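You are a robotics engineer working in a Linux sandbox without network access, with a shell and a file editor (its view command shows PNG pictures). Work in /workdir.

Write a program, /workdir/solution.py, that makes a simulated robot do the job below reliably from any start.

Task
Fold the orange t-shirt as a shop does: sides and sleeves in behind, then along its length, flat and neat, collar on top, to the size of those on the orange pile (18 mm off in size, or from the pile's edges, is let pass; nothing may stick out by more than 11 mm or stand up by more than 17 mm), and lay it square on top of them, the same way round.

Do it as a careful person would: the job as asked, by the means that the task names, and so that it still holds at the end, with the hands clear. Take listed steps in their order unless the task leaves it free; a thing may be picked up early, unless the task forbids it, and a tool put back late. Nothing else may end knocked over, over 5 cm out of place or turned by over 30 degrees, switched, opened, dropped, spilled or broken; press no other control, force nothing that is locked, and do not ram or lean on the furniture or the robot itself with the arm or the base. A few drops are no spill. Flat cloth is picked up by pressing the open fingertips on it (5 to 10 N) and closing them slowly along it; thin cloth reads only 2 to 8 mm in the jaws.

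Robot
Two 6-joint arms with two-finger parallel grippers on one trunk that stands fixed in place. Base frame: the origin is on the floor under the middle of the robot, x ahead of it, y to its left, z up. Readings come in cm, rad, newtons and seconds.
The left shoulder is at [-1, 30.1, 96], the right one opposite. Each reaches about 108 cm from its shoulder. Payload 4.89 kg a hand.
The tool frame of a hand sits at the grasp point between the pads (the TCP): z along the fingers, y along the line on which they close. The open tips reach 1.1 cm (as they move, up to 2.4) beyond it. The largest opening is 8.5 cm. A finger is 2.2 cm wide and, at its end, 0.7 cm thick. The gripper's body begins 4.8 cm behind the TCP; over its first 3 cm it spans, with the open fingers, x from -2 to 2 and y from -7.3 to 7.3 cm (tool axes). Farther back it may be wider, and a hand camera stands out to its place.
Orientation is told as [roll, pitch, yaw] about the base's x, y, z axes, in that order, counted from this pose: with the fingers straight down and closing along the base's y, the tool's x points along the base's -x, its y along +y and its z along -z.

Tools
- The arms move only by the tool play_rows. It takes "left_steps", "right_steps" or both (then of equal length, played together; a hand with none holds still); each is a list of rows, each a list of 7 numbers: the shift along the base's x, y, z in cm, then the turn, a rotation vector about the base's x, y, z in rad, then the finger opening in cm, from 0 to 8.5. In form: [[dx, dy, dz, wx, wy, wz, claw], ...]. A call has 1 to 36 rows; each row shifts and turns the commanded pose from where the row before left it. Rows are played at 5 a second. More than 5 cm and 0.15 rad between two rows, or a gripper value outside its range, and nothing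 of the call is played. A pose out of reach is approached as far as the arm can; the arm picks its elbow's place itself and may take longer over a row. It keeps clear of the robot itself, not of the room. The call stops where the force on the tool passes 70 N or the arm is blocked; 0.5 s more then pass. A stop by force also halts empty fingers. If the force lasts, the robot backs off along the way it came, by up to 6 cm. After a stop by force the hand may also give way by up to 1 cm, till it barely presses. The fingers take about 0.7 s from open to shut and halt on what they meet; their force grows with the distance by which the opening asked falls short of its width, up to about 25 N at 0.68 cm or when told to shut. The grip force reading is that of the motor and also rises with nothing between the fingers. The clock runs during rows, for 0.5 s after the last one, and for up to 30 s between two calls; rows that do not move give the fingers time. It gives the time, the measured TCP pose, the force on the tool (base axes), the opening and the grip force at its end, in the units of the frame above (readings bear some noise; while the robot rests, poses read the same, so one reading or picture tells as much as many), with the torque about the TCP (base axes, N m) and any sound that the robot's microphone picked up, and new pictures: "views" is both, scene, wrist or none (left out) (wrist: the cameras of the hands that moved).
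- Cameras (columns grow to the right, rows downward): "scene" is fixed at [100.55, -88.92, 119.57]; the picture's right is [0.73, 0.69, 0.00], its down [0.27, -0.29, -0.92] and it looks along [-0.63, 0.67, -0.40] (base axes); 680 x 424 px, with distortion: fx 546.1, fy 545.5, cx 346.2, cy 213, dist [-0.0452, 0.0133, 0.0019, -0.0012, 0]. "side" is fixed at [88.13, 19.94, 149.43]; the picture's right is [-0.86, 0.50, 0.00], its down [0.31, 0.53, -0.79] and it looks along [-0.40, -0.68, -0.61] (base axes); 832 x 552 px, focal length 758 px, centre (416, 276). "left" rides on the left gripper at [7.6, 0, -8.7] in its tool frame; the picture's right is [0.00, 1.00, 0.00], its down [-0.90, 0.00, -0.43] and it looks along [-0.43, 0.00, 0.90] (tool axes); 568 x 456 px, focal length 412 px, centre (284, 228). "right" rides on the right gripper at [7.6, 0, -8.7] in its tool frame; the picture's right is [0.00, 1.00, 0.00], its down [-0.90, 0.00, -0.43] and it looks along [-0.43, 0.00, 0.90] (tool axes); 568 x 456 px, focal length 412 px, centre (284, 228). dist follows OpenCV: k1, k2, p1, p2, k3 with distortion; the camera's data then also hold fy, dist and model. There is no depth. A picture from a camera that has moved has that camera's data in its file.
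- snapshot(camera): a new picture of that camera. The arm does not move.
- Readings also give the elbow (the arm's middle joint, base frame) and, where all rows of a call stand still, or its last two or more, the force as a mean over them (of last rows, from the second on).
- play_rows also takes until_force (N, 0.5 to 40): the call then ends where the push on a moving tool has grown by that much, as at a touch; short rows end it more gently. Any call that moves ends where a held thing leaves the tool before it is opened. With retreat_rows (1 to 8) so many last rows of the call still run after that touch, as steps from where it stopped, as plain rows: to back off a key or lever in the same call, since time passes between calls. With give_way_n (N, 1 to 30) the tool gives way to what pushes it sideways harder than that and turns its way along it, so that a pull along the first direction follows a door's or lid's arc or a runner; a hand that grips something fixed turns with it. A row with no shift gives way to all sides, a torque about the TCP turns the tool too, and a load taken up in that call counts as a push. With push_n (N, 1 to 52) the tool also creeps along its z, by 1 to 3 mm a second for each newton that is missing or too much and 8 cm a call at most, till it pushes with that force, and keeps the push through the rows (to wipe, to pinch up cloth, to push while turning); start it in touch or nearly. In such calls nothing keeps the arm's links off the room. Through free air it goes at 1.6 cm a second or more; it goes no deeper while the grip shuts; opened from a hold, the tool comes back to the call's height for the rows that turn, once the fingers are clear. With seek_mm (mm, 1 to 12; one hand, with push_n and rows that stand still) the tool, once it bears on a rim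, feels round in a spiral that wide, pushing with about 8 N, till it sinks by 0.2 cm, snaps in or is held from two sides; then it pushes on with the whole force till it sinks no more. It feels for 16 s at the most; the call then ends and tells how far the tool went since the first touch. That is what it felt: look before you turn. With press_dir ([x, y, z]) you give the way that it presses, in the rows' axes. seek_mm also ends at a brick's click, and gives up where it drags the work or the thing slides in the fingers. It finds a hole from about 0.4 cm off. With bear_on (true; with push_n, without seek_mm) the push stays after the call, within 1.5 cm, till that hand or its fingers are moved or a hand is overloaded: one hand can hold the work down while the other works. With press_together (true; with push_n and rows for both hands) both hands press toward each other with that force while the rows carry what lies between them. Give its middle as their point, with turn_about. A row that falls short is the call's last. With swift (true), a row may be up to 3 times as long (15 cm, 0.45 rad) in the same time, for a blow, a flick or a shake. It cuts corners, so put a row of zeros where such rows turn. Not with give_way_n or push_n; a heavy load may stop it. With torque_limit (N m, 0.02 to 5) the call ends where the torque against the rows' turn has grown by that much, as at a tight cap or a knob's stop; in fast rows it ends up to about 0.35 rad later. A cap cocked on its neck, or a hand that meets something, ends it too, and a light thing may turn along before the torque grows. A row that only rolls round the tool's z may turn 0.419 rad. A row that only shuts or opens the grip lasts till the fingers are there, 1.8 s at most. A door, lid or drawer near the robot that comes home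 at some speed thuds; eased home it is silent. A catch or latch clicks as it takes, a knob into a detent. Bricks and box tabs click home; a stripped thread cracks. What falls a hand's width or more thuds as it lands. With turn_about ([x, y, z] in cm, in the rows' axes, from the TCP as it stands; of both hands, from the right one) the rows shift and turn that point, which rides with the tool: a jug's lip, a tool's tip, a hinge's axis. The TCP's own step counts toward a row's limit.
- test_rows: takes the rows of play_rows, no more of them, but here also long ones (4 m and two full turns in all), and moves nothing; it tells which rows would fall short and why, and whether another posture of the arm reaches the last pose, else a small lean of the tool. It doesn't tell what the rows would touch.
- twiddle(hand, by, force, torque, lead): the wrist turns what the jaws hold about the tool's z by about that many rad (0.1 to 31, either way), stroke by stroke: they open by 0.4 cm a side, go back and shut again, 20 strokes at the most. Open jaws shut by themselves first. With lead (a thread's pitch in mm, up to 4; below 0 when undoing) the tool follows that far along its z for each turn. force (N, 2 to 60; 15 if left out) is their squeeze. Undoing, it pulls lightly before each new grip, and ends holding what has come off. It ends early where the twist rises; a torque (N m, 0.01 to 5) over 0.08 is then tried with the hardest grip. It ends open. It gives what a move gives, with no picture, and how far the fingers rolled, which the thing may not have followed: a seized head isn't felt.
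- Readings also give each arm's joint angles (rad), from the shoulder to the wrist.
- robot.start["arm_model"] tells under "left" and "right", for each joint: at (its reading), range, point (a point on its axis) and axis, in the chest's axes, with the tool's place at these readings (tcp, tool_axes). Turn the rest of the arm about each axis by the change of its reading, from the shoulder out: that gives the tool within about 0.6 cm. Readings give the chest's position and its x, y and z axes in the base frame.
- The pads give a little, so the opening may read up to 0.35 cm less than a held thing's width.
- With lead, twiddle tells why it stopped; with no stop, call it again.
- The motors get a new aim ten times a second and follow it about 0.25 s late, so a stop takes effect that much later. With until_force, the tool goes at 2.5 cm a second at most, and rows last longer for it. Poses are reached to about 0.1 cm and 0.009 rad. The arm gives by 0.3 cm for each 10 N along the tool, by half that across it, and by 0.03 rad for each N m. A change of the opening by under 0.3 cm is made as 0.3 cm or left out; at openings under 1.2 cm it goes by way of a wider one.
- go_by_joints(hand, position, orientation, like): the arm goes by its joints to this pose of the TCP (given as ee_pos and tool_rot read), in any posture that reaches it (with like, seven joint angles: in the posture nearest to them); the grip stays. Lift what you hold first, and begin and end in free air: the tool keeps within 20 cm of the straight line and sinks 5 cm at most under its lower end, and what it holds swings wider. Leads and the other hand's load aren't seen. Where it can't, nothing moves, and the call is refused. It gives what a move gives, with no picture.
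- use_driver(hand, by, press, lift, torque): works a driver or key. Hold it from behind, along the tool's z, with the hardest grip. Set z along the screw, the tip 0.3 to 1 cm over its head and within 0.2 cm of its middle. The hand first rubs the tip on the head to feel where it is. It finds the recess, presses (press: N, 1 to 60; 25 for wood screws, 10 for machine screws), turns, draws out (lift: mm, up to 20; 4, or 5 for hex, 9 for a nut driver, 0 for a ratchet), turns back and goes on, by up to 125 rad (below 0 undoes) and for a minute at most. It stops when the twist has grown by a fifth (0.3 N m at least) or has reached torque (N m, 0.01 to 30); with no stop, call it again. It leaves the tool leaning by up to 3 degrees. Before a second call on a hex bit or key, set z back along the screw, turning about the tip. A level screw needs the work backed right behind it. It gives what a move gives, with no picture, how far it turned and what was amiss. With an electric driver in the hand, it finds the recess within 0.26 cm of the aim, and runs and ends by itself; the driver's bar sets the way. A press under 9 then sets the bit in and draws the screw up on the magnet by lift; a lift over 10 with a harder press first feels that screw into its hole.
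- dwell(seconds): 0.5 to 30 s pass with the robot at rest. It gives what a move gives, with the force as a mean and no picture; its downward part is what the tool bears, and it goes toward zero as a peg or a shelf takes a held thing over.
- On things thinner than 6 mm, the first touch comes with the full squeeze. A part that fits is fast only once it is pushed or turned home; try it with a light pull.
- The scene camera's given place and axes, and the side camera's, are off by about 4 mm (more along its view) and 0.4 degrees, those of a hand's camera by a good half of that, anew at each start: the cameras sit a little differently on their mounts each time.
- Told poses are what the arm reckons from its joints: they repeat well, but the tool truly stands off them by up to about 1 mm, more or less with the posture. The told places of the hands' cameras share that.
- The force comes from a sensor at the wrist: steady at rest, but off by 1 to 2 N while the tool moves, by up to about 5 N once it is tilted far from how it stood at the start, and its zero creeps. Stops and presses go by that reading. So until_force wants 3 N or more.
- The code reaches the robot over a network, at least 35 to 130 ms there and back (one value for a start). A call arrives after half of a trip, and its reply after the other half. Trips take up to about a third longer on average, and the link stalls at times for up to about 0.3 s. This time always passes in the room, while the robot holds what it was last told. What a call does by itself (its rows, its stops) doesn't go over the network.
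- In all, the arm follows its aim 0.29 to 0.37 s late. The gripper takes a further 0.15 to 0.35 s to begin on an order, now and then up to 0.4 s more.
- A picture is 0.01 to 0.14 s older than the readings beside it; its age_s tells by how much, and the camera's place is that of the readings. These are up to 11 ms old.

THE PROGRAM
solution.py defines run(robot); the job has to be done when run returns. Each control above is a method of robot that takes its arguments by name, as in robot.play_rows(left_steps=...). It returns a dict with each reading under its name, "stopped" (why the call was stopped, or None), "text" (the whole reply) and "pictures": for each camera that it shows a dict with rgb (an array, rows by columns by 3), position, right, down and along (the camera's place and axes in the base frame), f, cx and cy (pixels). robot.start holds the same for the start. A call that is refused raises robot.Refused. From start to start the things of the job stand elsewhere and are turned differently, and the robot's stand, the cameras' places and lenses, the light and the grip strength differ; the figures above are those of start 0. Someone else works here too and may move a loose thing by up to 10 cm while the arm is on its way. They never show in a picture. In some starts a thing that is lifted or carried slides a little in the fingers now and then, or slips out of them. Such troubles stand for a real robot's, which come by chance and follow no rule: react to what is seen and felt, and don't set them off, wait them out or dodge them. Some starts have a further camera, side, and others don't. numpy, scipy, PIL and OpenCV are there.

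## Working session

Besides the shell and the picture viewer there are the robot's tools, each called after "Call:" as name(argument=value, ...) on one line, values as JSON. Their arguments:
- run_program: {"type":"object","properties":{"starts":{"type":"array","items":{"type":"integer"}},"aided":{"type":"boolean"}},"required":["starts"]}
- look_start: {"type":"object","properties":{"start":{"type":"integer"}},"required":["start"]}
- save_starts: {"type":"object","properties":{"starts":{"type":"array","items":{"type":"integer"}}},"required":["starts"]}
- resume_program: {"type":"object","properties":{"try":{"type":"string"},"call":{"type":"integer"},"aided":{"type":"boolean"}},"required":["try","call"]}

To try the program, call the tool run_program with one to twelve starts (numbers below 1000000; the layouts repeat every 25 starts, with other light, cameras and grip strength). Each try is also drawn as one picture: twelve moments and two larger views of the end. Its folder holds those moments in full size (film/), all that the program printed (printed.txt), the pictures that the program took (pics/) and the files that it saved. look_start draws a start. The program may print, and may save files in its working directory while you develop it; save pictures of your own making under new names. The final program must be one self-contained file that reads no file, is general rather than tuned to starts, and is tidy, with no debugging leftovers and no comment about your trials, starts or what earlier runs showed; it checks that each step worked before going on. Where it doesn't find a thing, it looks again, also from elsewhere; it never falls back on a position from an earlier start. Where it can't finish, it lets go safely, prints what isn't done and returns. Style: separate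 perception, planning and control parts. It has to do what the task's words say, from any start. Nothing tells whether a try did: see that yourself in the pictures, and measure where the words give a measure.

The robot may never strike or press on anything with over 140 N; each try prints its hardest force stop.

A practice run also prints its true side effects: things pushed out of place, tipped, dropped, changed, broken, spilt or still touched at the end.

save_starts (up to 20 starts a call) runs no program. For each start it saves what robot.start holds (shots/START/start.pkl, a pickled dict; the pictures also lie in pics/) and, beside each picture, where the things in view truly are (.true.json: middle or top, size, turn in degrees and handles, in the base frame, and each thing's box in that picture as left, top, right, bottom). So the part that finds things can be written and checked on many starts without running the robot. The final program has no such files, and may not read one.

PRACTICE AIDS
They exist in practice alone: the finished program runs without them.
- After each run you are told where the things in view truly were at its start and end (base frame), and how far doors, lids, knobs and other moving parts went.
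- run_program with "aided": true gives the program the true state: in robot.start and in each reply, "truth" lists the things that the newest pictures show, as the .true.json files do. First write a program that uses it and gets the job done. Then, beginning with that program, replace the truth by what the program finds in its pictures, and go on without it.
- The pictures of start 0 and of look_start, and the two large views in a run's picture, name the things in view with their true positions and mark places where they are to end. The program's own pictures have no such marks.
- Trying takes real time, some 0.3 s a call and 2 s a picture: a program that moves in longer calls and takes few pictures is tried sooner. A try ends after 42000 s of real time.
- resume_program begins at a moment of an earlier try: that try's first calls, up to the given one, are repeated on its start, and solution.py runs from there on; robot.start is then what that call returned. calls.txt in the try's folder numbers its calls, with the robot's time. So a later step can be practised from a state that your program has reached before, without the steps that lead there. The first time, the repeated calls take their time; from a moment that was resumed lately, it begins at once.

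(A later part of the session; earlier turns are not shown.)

```bash
cd /workdir && sed -n 285,325p dev/p_plan.py; cat dev/b2_shape.py
```

```text
        options = [(cost + 0.7 * outlook(lay, table, pile), lay) for cost, lay in by_cost(options)[:8]]
    return cheapest(options)


def pair_ways(senses, turns=range(-60, 61, 10), best_turn=0):
    """Ways to lay with both hands, turned by degrees: sense -1 drags toward the robot, +1 away from it."""
    return [(turn + (np.pi if sense < 0 else 0), turn + np.pi / 2, 4 * (turn - np.radians(best_turn)) ** 2 + 0.5 * sense)
            for sense in senses for turn in np.radians(turns)]


STRING_WAYS = [(sign * np.pi / 2 + turn, turn, 8 * turn ** 2) for sign in (1, -1) for turn in (-0.3, 0, 0.3)]


def turning_sense(left, right, bulk):
    """The sense of the lay that turns a shirt over which is taken at two places, with its bulk at a third."""
    return 1 if normal_of(left - right) @ (bulk - right) < 0 else -1


class Hold:
    """Hands that carry the shirt as one: they keep their gap and swing round to the line of a lay."""

    def __init__(self, grasps, lay, table, spare_gap=0.0):
        self.start = np.mean([g.xy for g in grasps.values()], 0)
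        if len(grasps) == 2:
            line = grasps["left"].xy - grasps["right"].xy
            self.gap, self.bearing = np.linalg.norm(line) + spare_gap, angle_of(line)
            self.swing = wrap(angle_of(lay.across) - self.bearing)
            self.turns = {h: self.swing + wrap(angle_of(-SIDE[h] * line) - angle_of(g.ridge)) for h, g in grasps.items()}
        else:
            self.gap = self.bearing = self.swing = 0.0
            self.turns = {h: wrap(angle_of(-lay.drag) - angle_of(g.ridge), np.pi) for h, g in grasps.items()}
        ends = {h: (lay.end + SIDE[h] * lay.across * self.gap / 2, self.turns[h]) for h in grasps}
        self.yaws = choose_yaws(grasps, ends, table)

    def routes(self, path):
        """The hands' routes along a path of (their middle, z, share of the swing done)."""
        return {hand: [(at_height(middle + SIDE[hand] * self.gap / 2 * heading(self.bearing + share * self.swing), z),
                        yaw + share * self.turns[hand]) for middle, z, share in path] for hand, yaw in self.yaws.items()}


def hanging_move(name, grasps, middle, hang, lay, table):


# The shirt lying flat, in cm: u across it, v from the hem toward the collar.
HEM_CORNER, CUFF_CORNER, COLLAR_CORNER = np.array([17.0, 0.0]), np.array([26.5, 34.0]), np.array([5.5, 46.4])
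HALF_OUTLINE = np.array([HEM_CORNER, (16.5, 27.5), (19.3, 26.0), CUFF_CORNER, (14.5, 42.0), (6.4, 45.4), COLLAR_CORNER, (0, 45.1)])
OUTLINE = np.vstack([HALF_OUTLINE, HALF_OUTLINE[-2::-1] * (-1, 1)])
SHIRT_MIDDLE, PRINT_MIDDLE = np.array([0.0, 23.5]), np.array([0.0, 27.0])
MIRROR = np.array([-1, 1])


def shirt_top(u):
    """How far the shirt reaches from its hem at a distance from its middle line."""
    return np.interp(np.abs(u), *HALF_OUTLINE[:2:-1].T)


def distance_field(mask):
    """Signed distance in cm from a mask's border, below zero inside."""
    return ((ndimage.distance_transform_edt(~mask) - ndimage.distance_transform_edt(mask)) * CELL).astype(np.float32)


def sample(field, rows, cols):
    return ndimage.map_coordinates(field, [rows, cols], order=1, mode="nearest")


def outline_field():
    canvas = np.zeros((320, 320), np.uint8)
    cv2.fillPoly(canvas, [np.round((OUTLINE - SHIRT_MIDDLE + 40) / CELL * 16).astype(np.int32)], 1, shift=4)
    return distance_field(canvas > 0) + CELL / 2


OUTLINE_FIELD = outline_field()


def outside_shirt(uv):
    """How far points of the shirt's own plane lie outside its outline."""
    cells = (uv - SHIRT_MIDDLE + 40) / CELL
    return sample(OUTLINE_FIELD, cells[..., 1], cells[..., 0])


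class Drape:
    """The shirt on the table, doubled over along one crease at most."""

    def __init__(self, centre, angle, crease_angle=0.0, crease_offset=99.0):
        self.frame = Frame(np.asarray(centre) - SHIRT_MIDDLE[1] * heading(angle), heading(angle))
        self.crease_normal, self.crease_offset = heading(crease_angle), crease_offset
        self.match = 0.0

    def beyond_crease(self, uv):
        return (uv - SHIRT_MIDDLE) @ self.crease_normal - self.crease_offset

    def mirrored(self, uv):
        return uv - 2 * self.beyond_crease(uv)[..., None] * self.crease_normal

    def place(self, uv):
        """Where points of the shirt lie on the table."""
        uv = np.asarray(uv, float)
        return self.frame.world(np.where(self.beyond_crease(uv)[..., None] > 0, self.mirrored(uv), uv))

    def cover(self, xy, softness):
        """1 where the shirt covers the table, 0 elsewhere."""
        uv = self.frame.local(xy)
        outside = np.maximum(self.beyond_crease(uv), np.minimum(outside_shirt(uv), outside_shirt(self.mirrored(uv))))
        return np.clip(0.5 - outside / softness, 0, 1)


COARSE_GRID = np.stack(np.meshgrid(*[np.arange(-36, 36.1, 1.5)] * 2), -1).reshape(-1, 2)


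@functools.cache
def drape_catalogue():
    """Outlines of the shirt with all sorts of creases, each centred on its own middle."""
    entries, covers = [], []
    for crease_angle in np.radians(np.arange(0, 360, 6)):
        for offset in np.arange(0, 29, 1.5):
            weights = Drape((0, 0), 0, crease_angle, offset).cover(COARSE_GRID, 1.5)
            centre = -weights @ COARSE_GRID / weights.sum()
            entries.append((centre, crease_angle, offset))
            covers.append(Drape(centre, 0, crease_angle, offset).cover(COARSE_GRID, 1.5))
    return entries, np.array(covers, np.float32)


def refine_drape(mask_field, points, guess):
    """Adjusts a drape's numbers (angles are scaled to cm at 20 cm) till it covers the mask best."""
    seen = np.clip(0.5 - sample(mask_field, *xy_to_cell(points)), 0, 1)

    def build(p):
        return Drape(p[:2], p[2] / 20, *((p[3] / 20, p[4]) if len(p) > 3 else ()))

    def mismatch(p):
        cover = build(p).cover(points, 1.0)
        return np.abs(cover - seen).sum() / np.maximum(cover, seen).sum()

    simplex = np.vstack([guess, guess + 1.2 * np.eye(len(guess))])
    result = optimize.minimize(mismatch, guess, method="Nelder-Mead", options=dict(initial_simplex=simplex, xatol=0.05, fatol=1e-4))
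    drape = build(result.x)
    drape.match = 1 - result.fun
    return drape


def fit_drapes(mask):
    """The flat shirt that explains a mask best, and the best creased ones."""
    field, middle = distance_field(mask), points_of(mask).mean(0)
    points = MAP_XY[::4, ::4][field[::4, ::4] < 9]
    angles = np.radians(np.arange(0, 360, 5))
    turned = np.array([np.clip(0.5 - sample(field, *xy_to_cell(Frame(middle, heading(a)).world(COARSE_GRID[:, ::-1])))
                               / 1.5, 0, 1) for a in angles], np.float32)
    entries, covers = drape_catalogue()
    common = covers @ turned.T
    matches = common / (covers.sum(1)[:, None] + turned.sum(1) - common)
    creased = []
    for _ in range(6):
        entry, turn = np.unravel_index(matches.argmax(), matches.shape)
        centre, crease_angle, offset = entries[entry]
        start = Frame(middle, heading(angles[turn])).world(centre[::-1])
        creased.append(refine_drape(field, points, np.array([*start, 20 * angles[turn], 20 * crease_angle, offset])))
        matches[:, np.abs(wrap(angles - angles[turn])) < 0.3] = 0
    flat = max((refine_drape(field, points, np.array([*middle, 20 * a])) for a in np.arange(6) * np.pi / 3), key=lambda d: d.match)
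    return flat, sorted(creased, key=lambda d: -d.match)


@dataclass
class Corner:
    """A corner of the cloth's outline; `fill` is 0.25 at a right angle and 0.5 at a straight edge."""
    tip: np.ndarray
    inward: np.ndarray
    fill: float


def corners_of(mask, radius=3.5):
    kernel = disc(radius).astype(np.float32)
    fill = cv2.filter2D(mask.astype(np.float32), -1, kernel / kernel.sum())
    border = mask & ~grown(mask, -CELL)
    tips, fills, points = points_of(border), fill[border], points_of(mask)
    corners = []
    for i in np.argsort(fills):
        if fills[i] > 0.42 and corners:
            break
        if fills[i] <= fills[distance(tips, tips[i]) < 3].min() and all(distance(c.tip, tips[i]) > 3 for c in corners):
            inward = unit(points[distance(points, tips[i]) < radius].mean(0) - tips[i])
            corners.append(Corner(tips[i], inward, float(fills[i])))
    return corners


class Cloth:
    """What a view from above tells about the loose shirt."""

    def __init__(self, view, mask):
        self.mask, self.points, self.pale = mask, points_of(mask), view.pale
        self.middle = self.points.mean(0)
        self.corners = corners_of(mask)
        self.print_points = points_of(grown(grown(mask, -1) & view.pale, -CELL))

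    def drapes(self):
        return fit_drapes(self.mask)

    def face_up(self, drape):
        """Whether the part of a drape that is not doubled over shows its front; None if that can't be told."""
        shown = (distance(self.print_points, drape.place(PRINT_MIDDLE)) < 11).sum() * CELL ** 2
        overlaid = outside_shirt(drape.mirrored(PRINT_MIDDLE[None]))[0] < 2 or abs(drape.beyond_crease(PRINT_MIDDLE)) < 4
        if shown < 22 and overlaid:
            return None
        return bool(shown > 10) == bool(drape.beyond_crease(PRINT_MIDDLE) < 0)

    def extent(self, frame, axis, sign, across, band=0.6):
        """The outermost u (axis 0) or v (axis 1) of the cloth at a value of the other; 0 where there is none."""
        local = frame.local(self.points)
        lane = local[np.abs(local[:, 1 - axis] - across) < band, axis]
        return sign * (sign * lane).max() if len(lane) else 0.0

    def profile(self, frame, axis, sign, spots):
        return np.array([self.extent(frame, axis, sign, spot) for spot in spots])

    def locate(self, up, low, high):
        """The shirt's frame, given roughly its `up` and that it is folded in at u = low and u = high (or infinity)."""
        shape = COARSE_GRID + SHIRT_MIDDLE
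        shape = shape[(outside_shirt(shape) < 0) & (low < shape[:, 0]) & (shape[:, 0] < high)]
        frame = Frame(self.middle - Frame((0, 0), up).direction(shape.mean(0)), up)
        creases = [u for u in (low, high) if np.isfinite(u)]
        sides, spots = (creases, np.arange(4, 40, 3.0)) if creases else ((-16.8, 16.8), np.arange(4, 23, 2.0))
        for _ in range(3):
            offsets = np.mean([self.profile(frame, 0, np.sign(u), spots) - u for u in sides], 0)
            slope, offset = stats.siegelslopes(offsets, spots)
            frame = Frame(frame.world((offset, 0)), frame.direction((slope, 1)))
            frame = Frame(frame.world((0, np.median(self.profile(frame, 1, -1, np.arange(-8, 9, 2))))), frame.up)
        return frame

    def match(self, frame, low, high):
        """How well the cloth covers the outline of a shirt folded in at u = low and u = high."""
        uv = frame.local(MAP_XY[::2, ::2]).reshape(-1, 2)
        wanted, seen = (outside_shirt(uv) < 0) & (low < uv[:, 0]) & (uv[:, 0] < high), self.mask[::2, ::2].ravel()
        return (wanted & seen).sum() / (wanted | seen).sum()

    def flat_frame(self):
        """The shirt's frame if its body lies flat, whatever the sleeves do; else None."""
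        flat = self.drapes[0]
        if flat.match < 0.8:
            return None
        frame = self.locate(flat.frame.up, -np.inf, np.inf)
        across, along = np.array([-14.0, -10, -5.5, 0, 5.5, 10, 14]), (3, 8, 14, 20)
        flaws = [self.profile(frame, 1, -1, across), self.profile(frame, 1, 1, across[2:5]) - shirt_top(across[2:5]),
                 self.profile(frame, 0, 1, along) - self.profile(frame, 0, -1, along) - 33.5]
        return frame if np.abs(np.concatenate(flaws)).max() < 3.0 else None

    def box(self, up):
        """The rectangle round a folded shirt, with v nearest to `up`."""
        frame = box_round(self.mask).frame
        frame = Frame(frame.origin, frame.axis_nearest(up))
        spots = np.arange(-7, 8, 2.0)
        sides = [self.profile(frame, 0, sign, spots) for sign in (-1, 1)]
        frame = Frame(frame.origin, frame.direction((stats.siegelslopes(np.mean(sides, 0), spots)[0], 1)))
        low, high = (np.array([np.median(self.profile(frame, 0, sign, spots)), self.extent(frame, 1, sign, 0, 8)]) for sign in (-1, 1))
        return Box(Frame(frame.world((low + high) / 2), frame.up), high - low)


def box_round(mask):
    """The least rectangle round a mask."""
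    centre, size, degrees = cv2.minAreaRect(points_of(mask).astype(np.float32))
    return Box(Frame(centre, heading(np.radians(degrees))), np.array(size[::-1]))


def pile_likeness(mask):
    """How well a blob fills a rectangle of about a folded shirt's size."""
    size = box_round(mask).size
    return mask.sum() * CELL ** 2 / size.prod() if 17 < size.min() and size.max() < 31 else 0.0


def folded_shirt_box(view, mask):
    """The rectangle of a folded shirt, with v toward the end where the collar's seams show."""
    box = box_round(mask)
    grey = np.log(view.rgb[..., 0].astype(np.float32) + 5)
    seams = np.abs(cv2.GaussianBlur(grey, (0, 0), 1.0) - cv2.GaussianBlur(grey, (0, 0), 4.0))
    ways = []
    for sign in (1, -1):
        ways += [Box(Frame(box.frame.origin, sign * box.frame.up), box.size),
                 Box(Frame(box.frame.origin, sign * box.frame.side), box.size[::-1])]
    plain = grown(mask, -2.2)

    def collar_signs(way):
        return seams[plain & (distance(MAP_XY, way.frame.world((0, way.size[1] / 2 - 3))) < 5.5)].mean()

    return max((w for w in ways if w.size[1] > w.size[0] - 0.5), key=collar_signs)


# Flaws are told by name as multiples of what is let pass.
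def long_flaws(cloth, frame, low, high):
    """The flaws of a shirt that should be folded in at u = low and u = high (or infinity)."""
    flaws = {"the outline is wrong": (1 - cloth.match(frame, low, high)) / 0.15,
             "the hem is crooked": np.abs(cloth.profile(frame, 1, -1, np.arange(-8, 9, 2))).max() / 1.6}
    for u, name in ((low, "right"), (high, "left")):
        if np.isfinite(u):
            flaws[f"the {name} fold is crooked"] = np.abs(cloth.profile(frame, 0, np.sign(u), np.arange(3, 43, 3)) - u).max() / 1.5
        else:
            edge = np.abs(cloth.profile(frame, 0, np.sign(u), np.arange(3, 23, 3)))
            flaws[f"the {name} side is uneven"] = np.abs(edge - HEM_CORNER[0]).max() / 2.5
    return flaws


def print_flaw(cloth, box):
    shown = (cloth.pale & (box.outside(MAP_XY) < -2)).sum() * CELL ** 2
    return {"the front isn't on top": 8 / max(shown, 1)}


def package_flaws(cloth, package, size, strip_length):
    """The flaws of the folded shirt on the table."""
    sides = [sign * cloth.profile(package.frame, 0, sign, np.arange(-9, 10, 2)) for sign in (1, -1)]
    return {"the size is wrong": np.abs(package.size - size - 0.5).max() / 1.4,
            "the shoulders miss the hem": (2 * package.size[1] - strip_length + 1.1) / 2.6,
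            "a side is crooked": np.abs(np.array(sides) - package.size[0] / 2).max() / 1.1, **print_flaw(cloth, package)}


def flat_level(relief, pile_top):
    """The level of the top of a shirt that lies flat on the pile."""
    return min(relief.top(), pile_top + 2.2)


def stack_flaws(cloth, relief, pile, pile_top):
    """The flaws of the shirt on the pile."""
    level = flat_level(relief, pile_top)
    hump = max((z - level for _, _, z in relief.peaks(level + 0.5)), default=0.0)
    bare = np.mean(relief.heights(pile.size / 2 - 1.4) < pile_top + 0.2)
    return {"it sticks out": pile.outside(cloth.points).max() / 1.55, "it leaves the pile bare": bare / 0.015,
            "it stands up": hump / 1.05, **print_flaw(cloth, pile)}
```

```bash
cd /workdir && cat dev/c_control.py; cat dev/a_geom.py; cat dev/f_full.py; cat /tmp/sub.py; cat build.sh
```

```text
# ---------------------------------------------------------------- control
ROWS_PER_CALL = 36


def tip_length(opening):
    """How far the fingertips reach beyond the TCP at an opening."""
    return TIP_LENGTH - (5.72 - np.sqrt(5.72 ** 2 - (opening / 2 - 0.49) ** 2))


def rows_through(poses, openings):
    """The rows that lead through poses given as (place of the shut fingertips, yaw, tilt)."""
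    places = [tip - TIP_LENGTH * finger_direction(tilt) for tip, _, tilt in poses]
    turns = [attitude(yaw, tilt) for _, yaw, tilt in poses]
    return [[*(q - p), *(b * a.inv()).as_rotvec(), opening]
            for p, q, a, b, opening in zip(places, places[1:], turns, turns[1:], openings)]


class Arms:
    """Moves the two hands and keeps the newest readings."""

    def __init__(self, robot):
        self.robot = robot
        self.reading = dict(robot.start)
        self.grip = {h: 0.0 if self.reading[h + "_grip_force"] > 8 else min(self.opening(h), WIDE_OPEN) for h in HANDS}
        self.yaw = {h: self.reading[h + "_tool_rot"][2] for h in HANDS}

    def position(self, hand):
        return np.array(self.reading[hand + "_ee_pos"], float)

    def turn(self, hand):
        return Rotation.from_euler("xyz", self.reading[hand + "_tool_rot"])

    def tip(self, hand):
        return self.position(hand) + TIP_LENGTH * self.turn(hand).apply(-UP)

    def force(self, hand):
        return np.array(self.reading[hand + "_contact_force"], float)

    def opening(self, hand):
        return float(self.reading[hand + "_opening"])

    def holds(self, hand):
        return self.grip[hand] == 0 and self.opening(hand) > 0.08

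    def play(self, rows, **options):
        """Plays rows, given by hand; returns why they were stopped, or None."""
        count = len(next(iter(rows.values())))
        for first in range(0, count, ROWS_PER_CALL):
            steps = {h + "_steps": np.asarray(r, float)[first:first + ROWS_PER_CALL].tolist() for h, r in rows.items()}
            try:
                reply = self.robot.play_rows(**steps, **options)
            except self.robot.Refused as refusal:
                raise Mishap(f"a motion was refused: {refusal}") from refusal
            self.reading.update(reply)
            for hand in rows:
                played = np.array(steps[hand + "_steps"])
                expected = self.yaw[hand] + played[:, 5].sum()
                self.grip[hand], self.yaw[hand] = played[-1, 6], expected + wrap(self.present_yaw(hand) - expected)
            if reply["stopped"]:
                return reply["stopped"]
        return None

    def present_yaw(self, hand):
        _, _, z, w = self.turn(hand).as_quat()
        return 2 * np.arctan2(z, w)

    def present_tilt(self, hand):
        swing = (self.turn(hand) * attitude(-self.present_yaw(hand))).as_rotvec()
        return np.array([-swing[1], swing[0]])

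    def rows_along(self, routes, speed, spare=SPARE_REACH):
        """Rows that take hands together through lists of (tip, yaw, tilt); they lean as needed to keep some reach spare."""
        stops = {h: [[*self.tip(h), self.yaw[h], *self.present_tilt(h)]] for h in routes}
        for waypoint in zip(*routes.values()):
            tips = [tip for tip, _, _ in waypoint]
            for hand, (tip, yaw, tilt) in zip(routes, waypoint):
                stops[hand].append([*tip, yaw, *easy_tilt(hand, tip, tilt + splay(tip, tips), spare=spare)[0]])
        stops = {h: np.array(s) for h, s in stops.items()}
        legs = np.array([np.diff(s, axis=0) for s in stops.values()])
        spans = np.maximum(np.linalg.norm(legs[..., :3], axis=-1) / (speed / 5), np.linalg.norm(legs[..., 3:], axis=-1) / 0.135)
        marks = np.concatenate([[0], np.cumsum(spans.max(0) + 1e-3)])
        pace = np.ones(int(np.ceil(marks[-1] + 1)))
        pace[[0, -1]] = 0.5
        times = np.concatenate([[0], np.cumsum(pace)]) * marks[-1] / pace.sum()
        rows = {}
        for hand, table in stops.items():
            states = np.transpose([np.interp(times, marks, column) for column in table.T])
            rows[hand] = rows_through([(s[:3], s[3], s[4:]) for s in states], itertools.repeat(self.grip[hand]))
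        return rows

    def travel(self, routes, speed=22.0, spare=SPARE_REACH):
        """Follows routes to their ends. Open hands go on where they have only lost touch with something."""
        for _ in range(3):
            stopped = self.play(self.rows_along(routes, speed, spare))
            if stopped and not ("left the tool" in stopped and all(self.grip[h] for h in routes)):
                raise Mishap(stopped)
            if max(distance(self.tip(h), route[-1][0]) for h, route in routes.items()) < 1.0:
                return
            routes = {h: route[-1:] for h, route in routes.items()}
        if max(distance(self.tip(h), route[-1][0]) for h, route in routes.items()) > 5.0:
            raise Mishap("a place is out of reach")

    def picture(self, hand):
        return self.robot.snapshot(camera=hand)["pictures"][hand]


class Hands:
    """The things that the hands do."""

    def __init__(self, arms):
        self.arms, self.table_z = arms, USUAL_TABLE_HEIGHT
        self.lanes = {"left": max(arms.tip("left")[1], 20), "right": arms.tip("right")[1]}

    def raised(self, hand, height=16.0):
        tip = self.arms.tip(hand)
        return at_height(tip, max(tip[2], self.table_z + height)), self.arms.yaw[hand], self.arms.present_tilt(hand)

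    def untangle(self):
        """Draws one hand after the other level toward its own side, for arms that are in each other's way."""
        for hand, limit in (("left", self.lanes["left"] + 40), ("right", self.lanes["right"] - 8)):
            tip, yaw, tilt = self.raised(hand, 8)
            aside = np.clip(SIDE[hand] * (limit - tip[1]), 0, 25) * np.array([0, SIDE[hand], 0])
            with contextlib.suppress(Mishap):
                self.arms.travel({hand: [(tip + share * aside, yaw, tilt) for share in (0.1, 1)]})

    def fly(self, goals):
        """Takes empty hands up and over to goals, given as (tip, yaw, tilt)."""
        try:
            self.arms.travel({hand: [self.raised(hand), goal] for hand, goal in goals.items()})
        except Mishap:
            self.untangle()
            self.arms.travel({hand: [self.raised(hand), goal] for hand, goal in goals.items()})

    def make_way(self, *hands):
        """Takes idle hands out of the way."""
        rest = {"left": (44, self.lanes["left"] + 18), "right": (44, self.lanes["right"] - 8)}
        if hands:
            self.fly({hand: (at_height(rest[hand], self.table_z + 42), 0.0, NO_TILT) for hand in hands})

    def photograph(self, places, aim):
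        """Pictures from hands held at places, or as near as they reach, and turned toward the line x = aim."""
        goals = {}
        for hand, place in places.items():
            self.arms.grip[hand] = WIDE_OPEN
            tip = np.array(place, float)
            while True:
                pitch = 0.445 - np.arctan2(aim - tip[0] + 4, tip[2] + 12 - self.table_z)
                if Posture(hand, tip, np.array([-pitch, 0])).margin() > 2.2 or tip[0] < 38:
                    break
                tip -= (1.0, 0.0, 0.2)
            goals[hand] = tip, 0.0, np.array([-pitch, 0])
        with contextlib.suppress(Mishap):
            self.fly(goals)
        return [self.arms.picture(hand) for hand in places]

    def feel(self, hand, xy):
        """The level of what lies at a place, by a light touch."""
        arms = self.arms
        arms.grip[hand] = 3.0
        arms.travel({hand: [(at_height(xy, self.table_z + height), 0.0, NO_TILT) for height in (22, 10)]})
        touched = arms.play({hand: [[0, 0, -0.5, 0, 0, 0, 3.0]] * ROWS_PER_CALL}, until_force=4.0)
        z = arms.tip(hand)[2] + TIP_LENGTH - tip_length(3.0)
        arms.travel({hand: [self.raised(hand, 30)]})
        if not touched:
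            raise Mishap("the table can't be felt")
        return z

    def pinch_poses(self, hand, grasp, yaw, lean, openings):
        """The tool's (tip, yaw, tilt) at each opening while the pinning finger stays in its place."""
        poses, support = [], self.table_z + grasp.level
        place, dips = at_height(grasp.xy, support), np.minimum(grasp.dip / np.maximum(openings, 0.9), 0.3)
        tilt = easy_tilt(hand, place, lean + dips[0] * np.array(grasp.sweep), yaw)[0]
        for opening, more in zip(openings, np.diff(dips, prepend=dips[0])):
            deeper = tilt + min(more, 0.14) * np.array(grasp.sweep)
            tilt = deeper if Posture(hand, place, deeper).margin() > 0.5 else tilt
            closing = attitude(yaw, tilt).apply((0, 1, 0))
            sweep = closing * np.sign(closing[:2] @ grasp.sweep)
            middle = at_height(grasp.xy, support + grasp.thickness) - sweep * opening / 2
            if not poses:
                rise = max(support + 0.1 + abs(closing[2]) * opening / 2 - middle[2], 0)
            poses.append((middle + rise * UP + finger_direction(tilt) * (TIP_LENGTH - tip_length(opening)), yaw, tilt))
        return poses

    def pinch(self, move, hands):
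        """Presses the open fingertips on the cloth and shuts them."""
        grasps = {hand: move.grasps[hand] for hand in hands}
        arms, routes, rows = self.arms, {}, {}
        force = max(g.force for g in grasps.values())
        steps = int(np.ceil((max(g.opening for g in grasps.values()) - 1.4) / 1.65))
        for hand, grasp in grasps.items():
            arms.grip[hand] = grasp.opening
            lean = splay(grasp.xy, [g.xy for g in move.grasps.values()])
            openings = [*np.linspace(grasp.opening, 1.4, steps + 1), 0, 0]
            poses = self.pinch_poses(hand, grasp, move.yaws[hand], lean, np.maximum(openings, grasp.thickness))
            tip, yaw, tilt = poses[0]
            routes[hand] = [(tip + height * UP, yaw, tilt - lean) for height in (14, 3.5)]
            rows[hand] = np.array(rows_through(poses, openings[1:]))
            rows[hand][:-1, 2] += 0.02
        arms.travel(routes, spare=0.4)
        arms.play({h: [[0, 0, -0.5, 0, 0, 0, g.opening]] * 7 for h, g in grasps.items()}, until_force=force)
        for _ in range(4):
            arms.play({h: [[0, 0, 0, 0, 0, 0, g.opening]] * 3 for h, g in grasps.items()}, push_n=force)
            if min(arms.force(hand)[2] for hand in grasps) > force / 2:
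                break
        arms.play(rows)
        if not all(arms.holds(hand) for hand in grasps):
            raise EmptyPinch("a pinch caught nothing")

    def pat(self, hand, places, yaw):
        """Presses cloth down lightly at places (x, y, z), one after the other."""
        arms = self.arms
        arms.grip[hand] = 1.6
        for place in places:
            arms.travel({hand: [(place + height * UP, yaw, NO_TILT) for height in (7, 1.2)]})
            arms.play({hand: [[0, 0, -0.5, 0, 0, 0, 1.6]] * 12}, until_force=6.0)
            arms.travel({hand: [(place + 7 * UP, yaw, NO_TILT)]}, 10)

    def push(self, hand, box, way, length):
        """Slides a stack along one of its axes, with both fingertips against the foot of its side."""
        self.arms.grip[hand] = 8.0
        behind = box.frame.origin - way * (np.abs(box.frame.local(box.frame.origin + way)) @ box.size / 2 + 1.3)

        low, yaw = self.table_z + 0.5 + tip_length(8.0) - TIP_LENGTH, wrap(angle_of(way), np.pi)

        def route(*steps):
            return {hand: [(at_height(behind + along * way, low + height), yaw, NO_TILT) for along, height in steps]}

        self.fly({hand: route((-3, 18))[hand][0]})
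        self.arms.travel(route((-3, 5), (-3, 0)), 12)
        self.arms.travel(route(*((along, 0) for along in np.linspace(0, length, 5))), 7)
        self.arms.travel(route((length - 3, 0.5), (length - 4, 18)), 12)

    def stretch(self, slack):
        """Parts the hands till the cloth between them is taut, by `slack` at most; returns each one's shift."""
        arms = self.arms
        line = (arms.tip("left") - arms.tip("right"))[:2]
        across, steps = at_height(unit(line), 0), int(np.ceil(slack))
        if steps > 1 and arms.play({h: [[*(SIDE[h] * across * slack / steps / 2), 0, 0, 0, 0]] * steps for h in HANDS}, until_force=3.5):
            slack = max(distance(arms.tip("left"), arms.tip("right")) - np.linalg.norm(line) - 1.2, 0.5)
        return {hand: SIDE[hand] * across * slack / 2 for hand in HANDS}

    def follow(self, routes, speed):
        """Carries the cloth along routes and checks that it is still held."""
        self.arms.travel({hand: [(tip, yaw, NO_TILT) for tip, yaw in route] for hand, route in routes.items()}, speed)
        if not all(self.arms.holds(hand) for hand in routes):
            raise Mishap("the shirt slipped out")

    def let_go(self, hands, release):
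        """Opens the fingers, lifting a leaning hand so that its lower finger doesn't dig in, and rises."""
        arms, way = self.arms, at_height(release.way, 0)
        steps, rows = int(np.ceil(release.opening / 1.4)), {}
        for hand in hands:
            rise = max(abs(arms.turn(hand).apply((0, 1, 0))[2]) * release.opening / 2 - 0.3, 0.06)
            step = (way * release.shift + rise * UP) / steps
            rows[hand] = [[*step, 0, 0, 0, release.opening * (i + 1) / steps] for i in range(steps)]
        arms.play(rows)
        exit_path = ((0.8, 0.1), (1.0, 1.0), (1.1, 4), (1.1, 9))
        routes = {hand: [(arms.tip(hand) + share * release.stroke * way + rise * UP, arms.yaw[hand], NO_TILT)
                         for share, rise in exit_path] for hand in hands}
        arms.play(arms.rows_along(routes, 8))

    def perform(self, move):
        """Carries a planned move out."""
        self.make_way(*(hand for hand in HANDS if hand not in move.grasps))
        self.pinch(move, move.grasps)
        scant = [hand for hand, grasp in move.grasps.items() if self.arms.opening(hand) < grasp.bulk]
        if scant:
            self.let_go(scant, Release(stroke=0.0))
            self.pinch(move, scant)
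        if move.lift:
            self.follow(move.lift, move.lift_speed)
        shifts = self.stretch(move.slack) if move.slack else dict.fromkeys(HANDS, 0.0)
        self.follow({hand: [(tip + shifts[hand], yaw) for tip, yaw in route] for hand, route in move.lay.items()}, move.lay_speed)
        self.let_go(list(move.grasps), move.release)

    def put_down(self, place):
        """Lets go of whatever is still held; from higher up it is first brought low over a free place."""
        arms = self.arms
        empty = [hand for hand in HANDS if arms.grip[hand] == 0 and not arms.holds(hand)]
        holding = [hand for hand in HANDS if arms.holds(hand)]
        if empty:
            self.let_go(empty, Release(opening=5.0))
        if holding and max(arms.tip(hand)[2] for hand in holding) > self.table_z + 14:
            self.make_way(*empty)
            shift = at_height(place - np.mean([arms.tip(hand)[:2] for hand in holding], 0), 0)
            tips = {hand: arms.tip(hand) + shift for hand in holding}
            routes = {hand: [(at_height(tip, z), arms.yaw[hand], NO_TILT) for z in (tip[2], self.table_z + 8)] for hand, tip in tips.items()}
            arms.play(arms.rows_along(routes, 18))
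        if holding:
            self.let_go(holding, Release(opening=5.0))
"""Unfolds a heaped t-shirt, folds it as a shop does and lays it on the pile.

Lengths are in cm and angles in rad, in the robot's base frame.
"""
import contextlib
import functools
import itertools
from dataclasses import dataclass, replace

import cv2
import numpy as np
from scipy import ndimage, optimize, stats
from scipy.spatial.transform import Rotation

HANDS = ("left", "right")
SIDE = {"left": 1, "right": -1}
UP = np.array([0.0, 0.0, 1.0])


class Mishap(Exception):
    """A step did not go as it should."""


class EmptyPinch(Mishap):
    """The fingers shut on nothing."""


# ---------------------------------------------------------------- geometry
def unit(v):
    v = np.asarray(v, float)
    return v / np.maximum(np.linalg.norm(v, axis=-1, keepdims=True), 1e-9)


def normal_of(v):
    """The plane vector turned a quarter turn to the left."""
    return np.array([-v[1], v[0]])


def heading(angle):
    return np.stack([np.cos(angle), np.sin(angle)], -1)


def angle_of(v):
    return np.arctan2(v[..., 1], v[..., 0])


def wrap(angle, period=2 * np.pi):
    return (angle + period / 2) % period - period / 2


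def distance(a, b):
    return np.linalg.norm(np.asarray(a) - b, axis=-1)


def at_height(xy, z):
    xy = np.asarray(xy, float)[..., :2]
    return np.concatenate([xy, np.broadcast_to(z, xy.shape[:-1])[..., None]], -1)


class Frame:
    """A place and a direction on the table: v runs along `up`, u to the left of it."""

    def __init__(self, origin, up):
        self.origin, self.up = np.array(origin, float), unit(up)
        self.side = normal_of(self.up)

    def direction(self, uv):
        uv = np.asarray(uv, float)
        return uv[..., :1] * self.side + uv[..., 1:] * self.up

    def axis_nearest(self, way):
        return max((self.up, -self.up, self.side, -self.side), key=lambda axis: axis @ way)

    def world(self, uv):
        return self.origin + self.direction(uv)

    def local(self, xy):
        offset = np.asarray(xy, float) - self.origin
        return np.stack([offset @ self.side, offset @ self.up], -1)


@dataclass
class Box:
    """A rectangle round the origin of a frame: width along u, length along v."""
    frame: Frame
    size: np.ndarray

    def outside(self, xy):
        """How far points lie outside it, below zero inside."""
        return (np.abs(self.frame.local(xy)) - self.size / 2).max(-1)


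MOVES = 24


def run(robot):
    robot = spy(robot)
    old = Job.demand
    def demand(j, flaws):
        n, j.moves = j.moves, 0
        try: old(j, flaws)
        finally: j.moves = n
    Job.demand = demand
    plain_run(robot)
def sub(f,*pairs):
    s=open(f).read()
    for a,b in zip(pairs[::2],pairs[1::2]):
        assert a in s,(f,a); s=s.replace(a,b)
    open(f,'w').write(s)
#!/bin/sh
cd /workdir
cat dev/a_geom.py dev/b_percep.py dev/b2_shape.py dev/p_plan.py dev/c_control.py dev/d_job.py "$@" > solution.py
python3 -m py_compile solution.py
```

```bash
cd /workdir && sed -n 324,346p dev/p_plan.py; cat tools/offline.py; cat tools/hemways.py; cat tools/neck.py; cat tools/seq.sh; cat tools/mock.py; cat dev/x_debug.py
```

```text
def hanging_move(name, grasps, middle, hang, lay, table):
    """Lifts the shirt over its middle till it hangs free, then draws it down onto the table."""
    hold, high = Hold(grasps, lay, table, -0.5), table.z + hang.depth + 2
    level = table.z + max(g.level for g in grasps.values())
    top = lay.end - (hang.depth + LAY_EXTRA) * lay.drag
    lift = [(hold.start, level + 3, 0), (hold.start + 0.6 * (middle - hold.start), level + 0.55 * (high - level), 0),
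            (middle + 0.2 * (top - middle), high, 0.25), (top, high, 1)]
    descent = [(hang.depth + LAY_EXTRA, hang.depth + 2), *((LAY_EXTRA + k * hang.depth, 1 + k * hang.depth) for k in (0.75, 0.5, 0.25)),
               (LAY_EXTRA + 1, LAY_HEIGHT + 1.2), (0, LAY_HEIGHT)]
    descent = [(lay.end - back * lay.drag, table.z + height, 1) for back, height in descent]
    slack = max(hang.gap - hold.gap, 0.5) if len(grasps) == 2 else 0.0
    return Move(name, grasps, hold.yaws, hold.routes(lift), hold.routes(descent), Release(lay.drag),
                lay.end - hang.depth / 2 * lay.drag, slack=slack)


def string_move(cloth, table, pile, origin, shunned):
    """One hand lifts the shirt by a tip far from `origin` and draws it out along the table: its far end is then a corner."""
    lays = {hand: choose_lay([hand], STRING_HANG, STRING_WAYS, table, pile) for hand in HANDS}
    options = []
    for corner, hand in itertools.product(cloth.corners, HANDS):
        grasps = {hand: tip_grasp(corner)}
        cost = lays[hand].cost + pinch_strain(grasps, table) + 40 * corner.fill - 0.7 * distance(corner.tip, origin)
import sys,re,glob,types; sys.path.insert(0,'/workdir')
import numpy as np, cv2, solution as S
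def load(run,k):
    f=glob.glob(f'{run}/raw{k:02d}_*.png')[0]; rgb=np.ascontiguousarray(cv2.imread(f)[...,::-1])
    v=S.TopView.__new__(S.TopView); v.rgb=rgb; v.seen=rgb.any(-1); v.orange=S.orange(rgb)&v.seen; v.pale=v.seen&(rgb[...,2]>0.6*rgb[...,0])
    l=[l for l in open(run+'/log.txt') if l.startswith('  PILE True')][0]
    m=re.match(r'\s+PILE True \[\s*([-\d.]+)\s+([-\d.]+)\s*\] ([-\d.]+) \[\s*([-\d.]+)\s+([-\d.]+)\s*\]',l)
    pile=S.Box(S.Frame((float(m[1]),float(m[2])),S.heading(np.radians(float(m[3])+90))),np.array([float(m[4]),float(m[5])]))
    table=S.Table(*[float(x) for x in re.findall(r'=(?:np.float64\()?([-\d.]+)',l)])
    return S.Cloth(v,v.blobs(pile.outside(S.MAP_XY)<3)[0]),table,pile
import sys; sys.path.insert(0,'/workdir'); sys.path.insert(0,'tools')
import numpy as np, solution as S
from far import world
for k in map(int,sys.argv[1:]):
    t,p=world(k); print('==',k)
    name,(a,b),c,seq=S.CORNER_PAIRS[0]; hang=S.hang_between(a,b,seq,-2.5)
    for sense in (-1,1):
        for turn in range(-60,61,15):
            lay=S.choose_lay(S.HANDS,hang,S.pair_ways([sense],[turn]),t,p)
            print(sense,turn,lay.end.round(),'cost %.0f outlook %.0f'%(lay.cost,S.crease_outlook(lay,t,p)),end=' | ')
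        print()
import re,glob,sys,ast,numpy as np,pickle,os
sys.path.insert(0,'/workdir'); sys.path.insert(0,'tools'); import solution as S
from offline import load
out=[]
for d in sorted(glob.glob('runs/0*')):
    if int(d[5:8])<int(sys.argv[1]): continue
    try: L=open(d+'/log.txt').read().split('\n')
    except: continue
    for i,l in enumerate(L):
        if 'LOOK' in l: k=int(l.split()[1]); step=l.split()[2]
        if l.startswith('  truth'): t=ast.literal_eval(l[l.index('{'):])
        if l.startswith('MOVE crease') or ('LOOK' in l and 'FLAT' in l and step=='side'):
            c,tb,p=load(d,k); hem=np.mean(t['own_corners'][:2],0)[:2]
            f=c.locate(S.unit(np.array(t['neck'][:2])-hem),-np.inf,np.inf)
            spots=np.arange(-15,15.1,.5); prof=np.array([c.extent(f,1,1,s,.3) for s in spots])
            after=np.nan
            if l.startswith('MOVE'):
                for x in L[i:]:
                    if x.startswith('  truth'): t2=ast.literal_eval(x[x.index('{'):])
                    if 'LOCATE' in x:
                        n=[float(y) for y in re.findall(r'-?\d+\.?\d*',x)]; after=-S.Frame(n[:2],S.heading(np.radians(n[2]))).local(t2['neck'][:2])[0]; break
                    if 'PUTDOWN' in x: break
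            pr=f.local(c.print_points).mean(0)[0] if len(c.print_points)>300 else np.nan
            out.append((d[5:],k,step,f.local(t['neck'][:2])[0],pr,after,prof))
pickle.dump(out,open('/tmp/neck.pkl','wb'))
#!/bin/sh
for r in "$@"; do echo "== $r"; grep -E "^MOVE|LOOK|PUTDOWN|DEMAND" $r/log.txt | awk '/^MOVE/{printf "%s ", $2} /LOOK/{ if ($6=="flat") printf "(%s f%s c%s %s %s) ", $2,$7,$9,substr($11,1,1),$12; else if ($3!="string") printf "(%s) ",$2} /PUTDOWN/{printf "!PUT[%s] ", $3} END{print ""}'; done
"""Kinematic stand-in for the robot; the table picture follows what the job means to do."""
import sys,os,pickle,time; sys.path.insert(0,'/workdir')
import numpy as np, cv2
from scipy.spatial.transform import Rotation as R
import solution as S
L={0:((76,-80),-77,46,20),1:((59,-34.4),-112,25.75,65.5),3:((57,-37.2),-99,30.75,55),4:((49.4,-38.6),-85,20.5,59.75),6:((82.6,-29.9),-84,46,68),7:((50.9,-16),-117,21,75),8:((41.6,-20.6),-92,20.75,69.75),12:((80.7,-10.3),-65,46,80),17:((64.8,-41.2),-113,35.5,59.75),21:((65.4,-46),-98,35,55),9:((65.1,-18.1),-109,30,73)}
class Refused(Exception): pass
class Mock:
    Refused=Refused
    def __init__(s,k):
        s.c,s.yaw,s.near,s.left=L[k]
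        s.p={'left':np.array([53.,s.left-42,101]),'right':np.array([56.,s.left-85,105])}; s.R={h:R.identity() for h in s.p}; s.o={h:8.5 for h in s.p}
        s.clock=0; s.start=s.reply(); s.start['pictures']={}; s.worst=0
        s.paint(); s.show(S.Frame((s.near+32,s.c[1]+36),(1,0)).world([(0,13),(6,3),(12,0),(5,-5),(0,-11),(-5,-3),(-11,2),(-4,5)]))
    def paint(s):
        s.base=np.full((*S.MAP_SHAPE,3),60,np.uint8); s.fill(s.base,[(s.near,s.left),(s.near+72,s.left),(s.near+72,s.left-130),(s.near,s.left-130)],(200,190,175))
        f=S.Frame(s.c,S.heading(np.radians(s.yaw+90))); s.fill(s.base,f.world(np.array([(1,1),(1,-1),(-1,-1),(-1,1)])*(10.3,11.6)),(200,90,30))
        for r in (4,5,6): cv2.polylines(s.base,[s.px(f.world((0,11.6)+r*S.heading(np.linspace(np.pi,2*np.pi,20))))],False,(150,60,20),1)
    def px(s,P): return np.stack(S.xy_to_cell(P)[::-1],-1).round().astype(np.int32)
    def fill(s,im,P,c): cv2.fillPoly(im,[s.px(P)],c)
    def show(s,P,crown=None):
        s.shown=P,crown; s.im=s.base.copy(); s.fill(s.im,P,(200,90,30))
        if crown is not None: s.fill(s.im,crown+np.array([(4,4),(4,-4),(-4,-4),(-4,4)]),(210,200,190))
    def reply(s):
        d={'stopped':None,'text':'every row is in reach','clock':round(s.clock,1),'pictures':{}}
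        for h in s.p:
            d.update({h+'_ee_pos':s.p[h].tolist(),h+'_tool_rot':s.R[h].as_euler('xyz').tolist(),h+'_contact_force':[0,0,6*(s.p[h][2]<83)],h+'_opening':max(s.o[h],.3),h+'_grip_force':40 if s.o[h]==0 else 0})
        return d
    def play_rows(s,left_steps=None,right_steps=None,**k):
        if left_steps and right_steps: assert len(left_steps)==len(right_steps)
        for h,rows in (('left',left_steps),('right',right_steps)):
            if not rows: continue
            assert 1<=len(rows)<=36
            for r in rows:
                assert np.linalg.norm(r[:3])<=5 and np.linalg.norm(r[3:6])<=.15 and 0<=r[6]<=8.5,r
                s.p[h]=s.p[h]+r[:3]; s.R[h]=R.from_rotvec(r[3:6])*s.R[h]; s.o[h]=r[6]
            n=len(rows)
        s.clock+=n/5+.6
        d=s.reply()
        if 'until_force' in k and any(r and r[0][2]<0 for r in (left_steps,right_steps)):
            for h,rows in (('left',left_steps),('right',right_steps)):
                fl=76.3+4.1*(np.linalg.norm(s.p[h][:2]-s.c)<8)
                if rows and s.p[h][2]<fl: s.p[h][2]=fl; d=s.reply(); d['stopped']='touch'
        return d
    def test_rows(s,**k): return {'text':'every row is in reach','stopped':None}
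    def dwell(s,**k): return s.reply()
    def snapshot(s,camera):
        d=s.reply()
        if camera in s.p:
            A=s.R[camera].as_matrix()@np.diag([-1,1,-1]); c=dict(position=s.p[camera]+A@[7.6,0,-8.7],right=A@[0,1,0],down=A@[-.903,0,-.43],along=A@[-.43,0,.903],f=412.,cx=284.,cy=228.)
            v,u=np.indices((456,568)); ray=c['along']+((u+.5-284)/412)[...,None]*c['right']+((v+.5-228)/412)[...,None]*c['down']
            z=77 if s.p[camera][2]<118 and camera=='right' else 74.6
            P=c['position']+ray*((z-c['position'][2])/ray[...,2])[...,None]; r,cc=S.xy_to_cell(P[...,:2])
            c['rgb']=cv2.remap(s.im,cc.astype(np.float32),r.astype(np.float32),cv2.INTER_LINEAR); d['pictures']={camera:c}
        return d
k=int(sys.argv[1]); m=Mock(k); O=S.OUTLINE; st={}
def dense(P,n=12): return np.vstack([a+(b-a)*np.linspace(0,1,n)[:,None] for a,b in zip(P,np.roll(P,-1,0))])
SQ=np.array([(1,1),(1,-1),(-1,-1),(-1,1)])
p0=S.Hands.perform
def perform(h,mv):
    p0(h,mv); end=np.mean([r[-1][0][:2] for r in mv.lay.values()],0); drag=np.array(mv.release.way)
    if mv.name=='string': m.show(S.Frame(end,-drag).world([(0,-2),(9,30),(0,50),(-9,30)]))
    elif mv.name in('ends','cuffs','side'): m.show(S.Frame(end-34*drag,drag).world(np.clip(dense(O),(-99,0),(99,34))))
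    elif mv.name=='hem': f=S.Frame(end+2*drag,-drag); m.show(f.world(O),f.world(S.PRINT_MIDDLE))
    elif mv.name=='crease':
        a=S.normal_of(drag); up=a*np.sign(-a[0]); sg=np.sign(drag@S.normal_of(up)); st['f']=f=S.Frame(end-22*up-10.2*drag,up)
        m.show(f.world(np.clip(dense(O),(-99 if sg>0 else -10.2,0),(10.2 if sg>0 else 99,99))))
    elif mv.name=='side fold': m.show(st['f'].world(np.clip(dense(O),(-10.2,0),(10.2,99))))
    elif mv.name=='drawing': st['f']=f=S.Frame(mv.outcome-23.5*mv.up,mv.up); m.show(f.world(np.clip(dense(O),(-10.2,0),(10.2,99))))
    elif mv.name=='length fold': f=S.Frame(end+3.4*drag,-drag); m.show(f.world(SQ*(10.4,11.6)+(0,11.6)),f.world((0,18)))
    else: m.show(S.Frame(end-7*drag,drag).world(SQ*(10.4,11.9)),end-12*drag)
S.Hands.perform=perform
pu0=S.Hands.push
def push(h,hand,box,way,length):
    pu0(h,hand,box,way,length); m.c=np.array(m.c)+way*length; P,cr=m.shown; on=np.linalg.norm(P.mean(0)-box.frame.origin)<8
    m.paint(); m.show(P+on*way*length,cr+on*way*length)
S.Hands.push=push
r0=S.Relief.__init__
def rinit(r,pics,frame,lo,hi):
    r0(r,pics,frame,lo,lo+.3); r.z=np.full(r.z.shape,76.3 if lo<73.9 else 80.3); r.known=(np.abs(r.uv)<10).all(-1)
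S.Relief.__init__=rinit
os.makedirs(f'/tmp/mock/m_start{k}',exist_ok=True); os.chdir(f'/tmp/mock/m_start{k}'); os.system('rm -f *')
t=time.time(); S.run(m); print('ok',k,round(m.clock),round(time.time()-t))


import time


class Spy:
    """Development wrapper: logs every call."""
    def __init__(s, robot):
        s.r = robot; s.start = robot.start; s.t0 = time.time(); s.n = 0; s.truth = robot.start.get('truth'); s.Refused = robot.Refused; s.k = 0
        s.f = open('log.txt', 'w')
    def note(s, *a):
        print(*a, file=s.f, flush=True)
    def __getattr__(s, name):
        def call(**k):
            res = getattr(s.r, name)(**k); s.n += 1
            if res.get('truth'): s.truth = res['truth']
            if name == 'snapshot': s.note(f"#{s.n} snap {k['camera']}")
            elif name == 'test_rows': s.note(f"#{s.n} test", res['text'][:200])
            elif 'clock' in res:
                hs = [h for h in HANDS if h + '_steps' in k] or HANDS
                opts = {a: b for a, b in k.items() if not a.endswith('_steps')}
                s.note(f"#{s.n} [{time.time()-s.t0:.0f}s] t={res['clock']} n={len(k.get(hs[0]+'_steps',[]))}", opts or '', res['stopped'] or '',
                       *[f"{h[0].upper()}{np.round(res[h+'_ee_pos'],1).tolist()} {np.round(res[h+'_tool_rot'],2).tolist()} F{res[h+'_contact_force']} o{res[h+'_opening']} g{res[h+'_grip_force']}".replace(', ', ',') for h in hs],
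                       *[l for l in res['text'].split('\n') if 'short' in l or 'sound' in l])
            return res
        return call
    def shirt(s):
        return next((t for t in s.truth or [] if t['name'] == 'orange t-shirt'), None)
    def show(s, view, name, marks=(), lines=(), mask=None):
        im = np.ascontiguousarray(view.rgb[..., ::-1])
        s.k += 1
        cv2.imwrite(f'raw{s.k:02d}_{name}.png', im)
        t = s.shirt()
        if t:
            for p, l in zip(t['own_corners'] + [t['neck']], ['H', 'h', 'S', 's', 'N']):
                cv2.circle(im, s.px(p), 2, (255, 0, 0), -1); cv2.putText(im, l, s.px(p), 0, .45, (255, 0, 0), 1)
            s.note('  truth', s.k, name, {a: t[a] for a in ('own_corners', 'neck', 'top_z', 'lies_open', 'corners')})
        s.last = (f'top{s.k:02d}_{name}.png', im)
        s.add(marks, lines)
    def px(s, p):
        return tuple(int(round(float(c))) for c in xy_to_cell(np.asarray(p)[:2])[::-1])
    def add(s, marks=(), lines=(), colour=(255, 255, 0)):
        name, im = s.last
        for p in marks: cv2.circle(im, s.px(p), 4, (0, 255, 0), 1)
        for l in lines: cv2.polylines(im, [np.array([s.px(p) for p in l])], False, colour, 1)
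        cv2.imwrite(name, im)


def dense(P, n=12):
    return np.vstack([a + (b - a) * np.linspace(0, 1, n)[:, None] for a, b in zip(P, np.roll(P, -1, 0))])


def spy(robot):
    global SPY
    SPY = Spy(robot); SPY.step = 'survey'; SPY.piles = None; SPY.view = None

    def hook(cls, name, before=None, after=None):
        old = getattr(cls, name)
        def new(self, *a, **k):
            if before: before(self, *a, **k)
            r = old(self, *a, **k)
            if after: after(self, r, *a, **k)
            return r
        setattr(cls, name, new)

    def viewed(v, *a, **k):
        SPY.view = v
        piles = [(t['centre'][:2], t['yaw']) for t in SPY.truth or [] if t['name'].startswith('folded')]
        if piles and piles != SPY.piles: SPY.note('  TRUEPILE', piles); SPY.piles = piles

    def looked(j, r, *a, **k):
        spreading = SPY.step in ('ends', 'cuffs', 'side', 'hem')
        if spreading:
            flat, cr = j.cloth.drapes; d = flat if flat.match > cr[0].match - .02 else cr[0]
        SPY.show(SPY.view, SPY.step.replace(' ', ''), lines=[d.place(dense(OUTLINE))] if spreading else [])
        SPY.note('  LOOK', SPY.k, SPY.step, 'area', round(j.cloth.mask.sum() * CELL ** 2), *(('flat', round(flat.match, 3), 'creased', round(cr[0].match, 3), 'face_up', j.cloth.face_up(d), 'FLAT' if j.cloth.flat_frame else '') if spreading else ()))

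    def moving(h, move):
        SPY.step = move.name
        SPY.note('MOVE', move.name, {n: (g.xy.round(1).tolist(), move.lay[n][-1][0].round(1).tolist()) for n, g in move.grasps.items()}, 'way', np.round(move.release.way, 2), 'slack', round(move.slack, 1))
        if hasattr(SPY, 'last'):
            SPY.add(lines=[np.array([g.xy + normal_of(g.ridge) * g.opening / 2, g.xy - normal_of(g.ridge) * g.opening / 2, g.xy, g.xy + g.ridge]) - np.array(g.sweep) * g.opening / 2 for g in move.grasps.values()], colour=(0, 255, 0))

    def locating(j, up, low, high):
        c = j.cloth; f = c.locate(up, low, high)
        SPY.note('  LOCATE', f.origin.round(1), round(np.degrees(angle_of(f.up)), 1), 'match', round(c.match(f, low, high), 3))
        for sg in (1, -1): SPY.note('    side', sg, c.profile(f, 0, sg, range(2, 45, 4)).round(1).tolist())
        for sg in (1, -1): SPY.note('    end', sg, c.profile(f, 1, sg, range(-9, 10, 3)).round(1).tolist())
        SPY.add(lines=[f.world(np.clip(dense(OUTLINE), (low, -9), (high, 99)))])

    def relieved(j, r):
        SPY.rk = SPY.__dict__.get('rk', 0) + 1
        paint = cv2.applyColorMap(np.clip((r.z - r.top() + 2.5) / 4.5 * 255, 0, 255).astype(np.uint8), cv2.COLORMAP_TURBO) * r.known[..., None]
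        rgb = r.laid([np.asarray(p['rgb']) for p in r.pictures], np.where(r.known, r.z, r.top() - 1))[1][..., ::-1]
        cv2.imwrite(f'relief{SPY.rk:02d}_{SPY.step.replace(" ", "")}.png', np.hstack([a.swapaxes(0, 1)[::-1, ::-1] for a in (rgb, paint)]))
        SPY.note('  RELIEF', SPY.rk, 'top', round(r.top(), 2), 'peaks', [(j.pile.frame.local(p[:2]).round().tolist(), round(float(p[2]), 1)) for p in r.peaks(r.top() + .6)], 'known', round(r.known.sum() * r.STEP ** 2), 'true top', (SPY.shirt() or {}).get('top_z'))

    def piled(j, r, z):
        if SPY.step == 'stack':
            pile = j.pile
            SPY.show(r[0], 'placed', lines=[pile.frame.world(np.array([(1, 1), (1, -1), (-1, -1), (-1, 1), (1, 1)]) * pile.size / 2)])
            report_box(Cloth(*r), pile)
            t = SPY.shirt()
            if t: SPY.note('  TRUE corners in pile frame', pile.frame.local(np.array(t['corners'])[:, :2]).round(1).tolist(), 'neck', pile.frame.local(t['neck'][:2]).round(1), t['neck'][2], 'top', t['top_z'])

    def failing(h, place):
        import sys
        SPY.note('PUTDOWN', sys.exc_info()[1])

    hook(TopView, '__init__', after=viewed)
    hook(Job, 'locate', before=locating); hook(Job, 'look', after=looked); hook(Job, 'relief', after=relieved); hook(Job, 'view_pile', after=piled)
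    hook(Job, 'demand', before=lambda j, flaws: SPY.note('  DEMAND', j.moves, {k: round(float(v), 2) for k, v in flaws.items()}))
    hook(Job, 'find_pile', after=lambda j, r: SPY.note('  PILE', r, j.pile.frame.origin.round(1), round(np.degrees(angle_of(j.pile.frame.up)) - 90, 1), j.pile.size.round(1), 'top', round(j.pile_top, 2), j.table))
    hook(Cloth, 'box', after=lambda c, b, up: report_box(c, b))
    hook(Hands, 'perform', before=moving); hook(Hands, 'put_down', before=failing)
    return SPY


def report_box(c, b):
    f = b.frame
    SPY.note('  BOX', f.origin.round(1), round(np.degrees(angle_of(f.up)), 1), b.size.round(1))
    for sg in (1, -1): SPY.note('    side', sg, c.profile(f, 0, sg, range(-10, 11, 2)).round(1).tolist())
    for sg in (1, -1): SPY.note('    end', sg, c.profile(f, 1, sg, range(-9, 10, 3)).round(1).tolist())


plain_run = run
```

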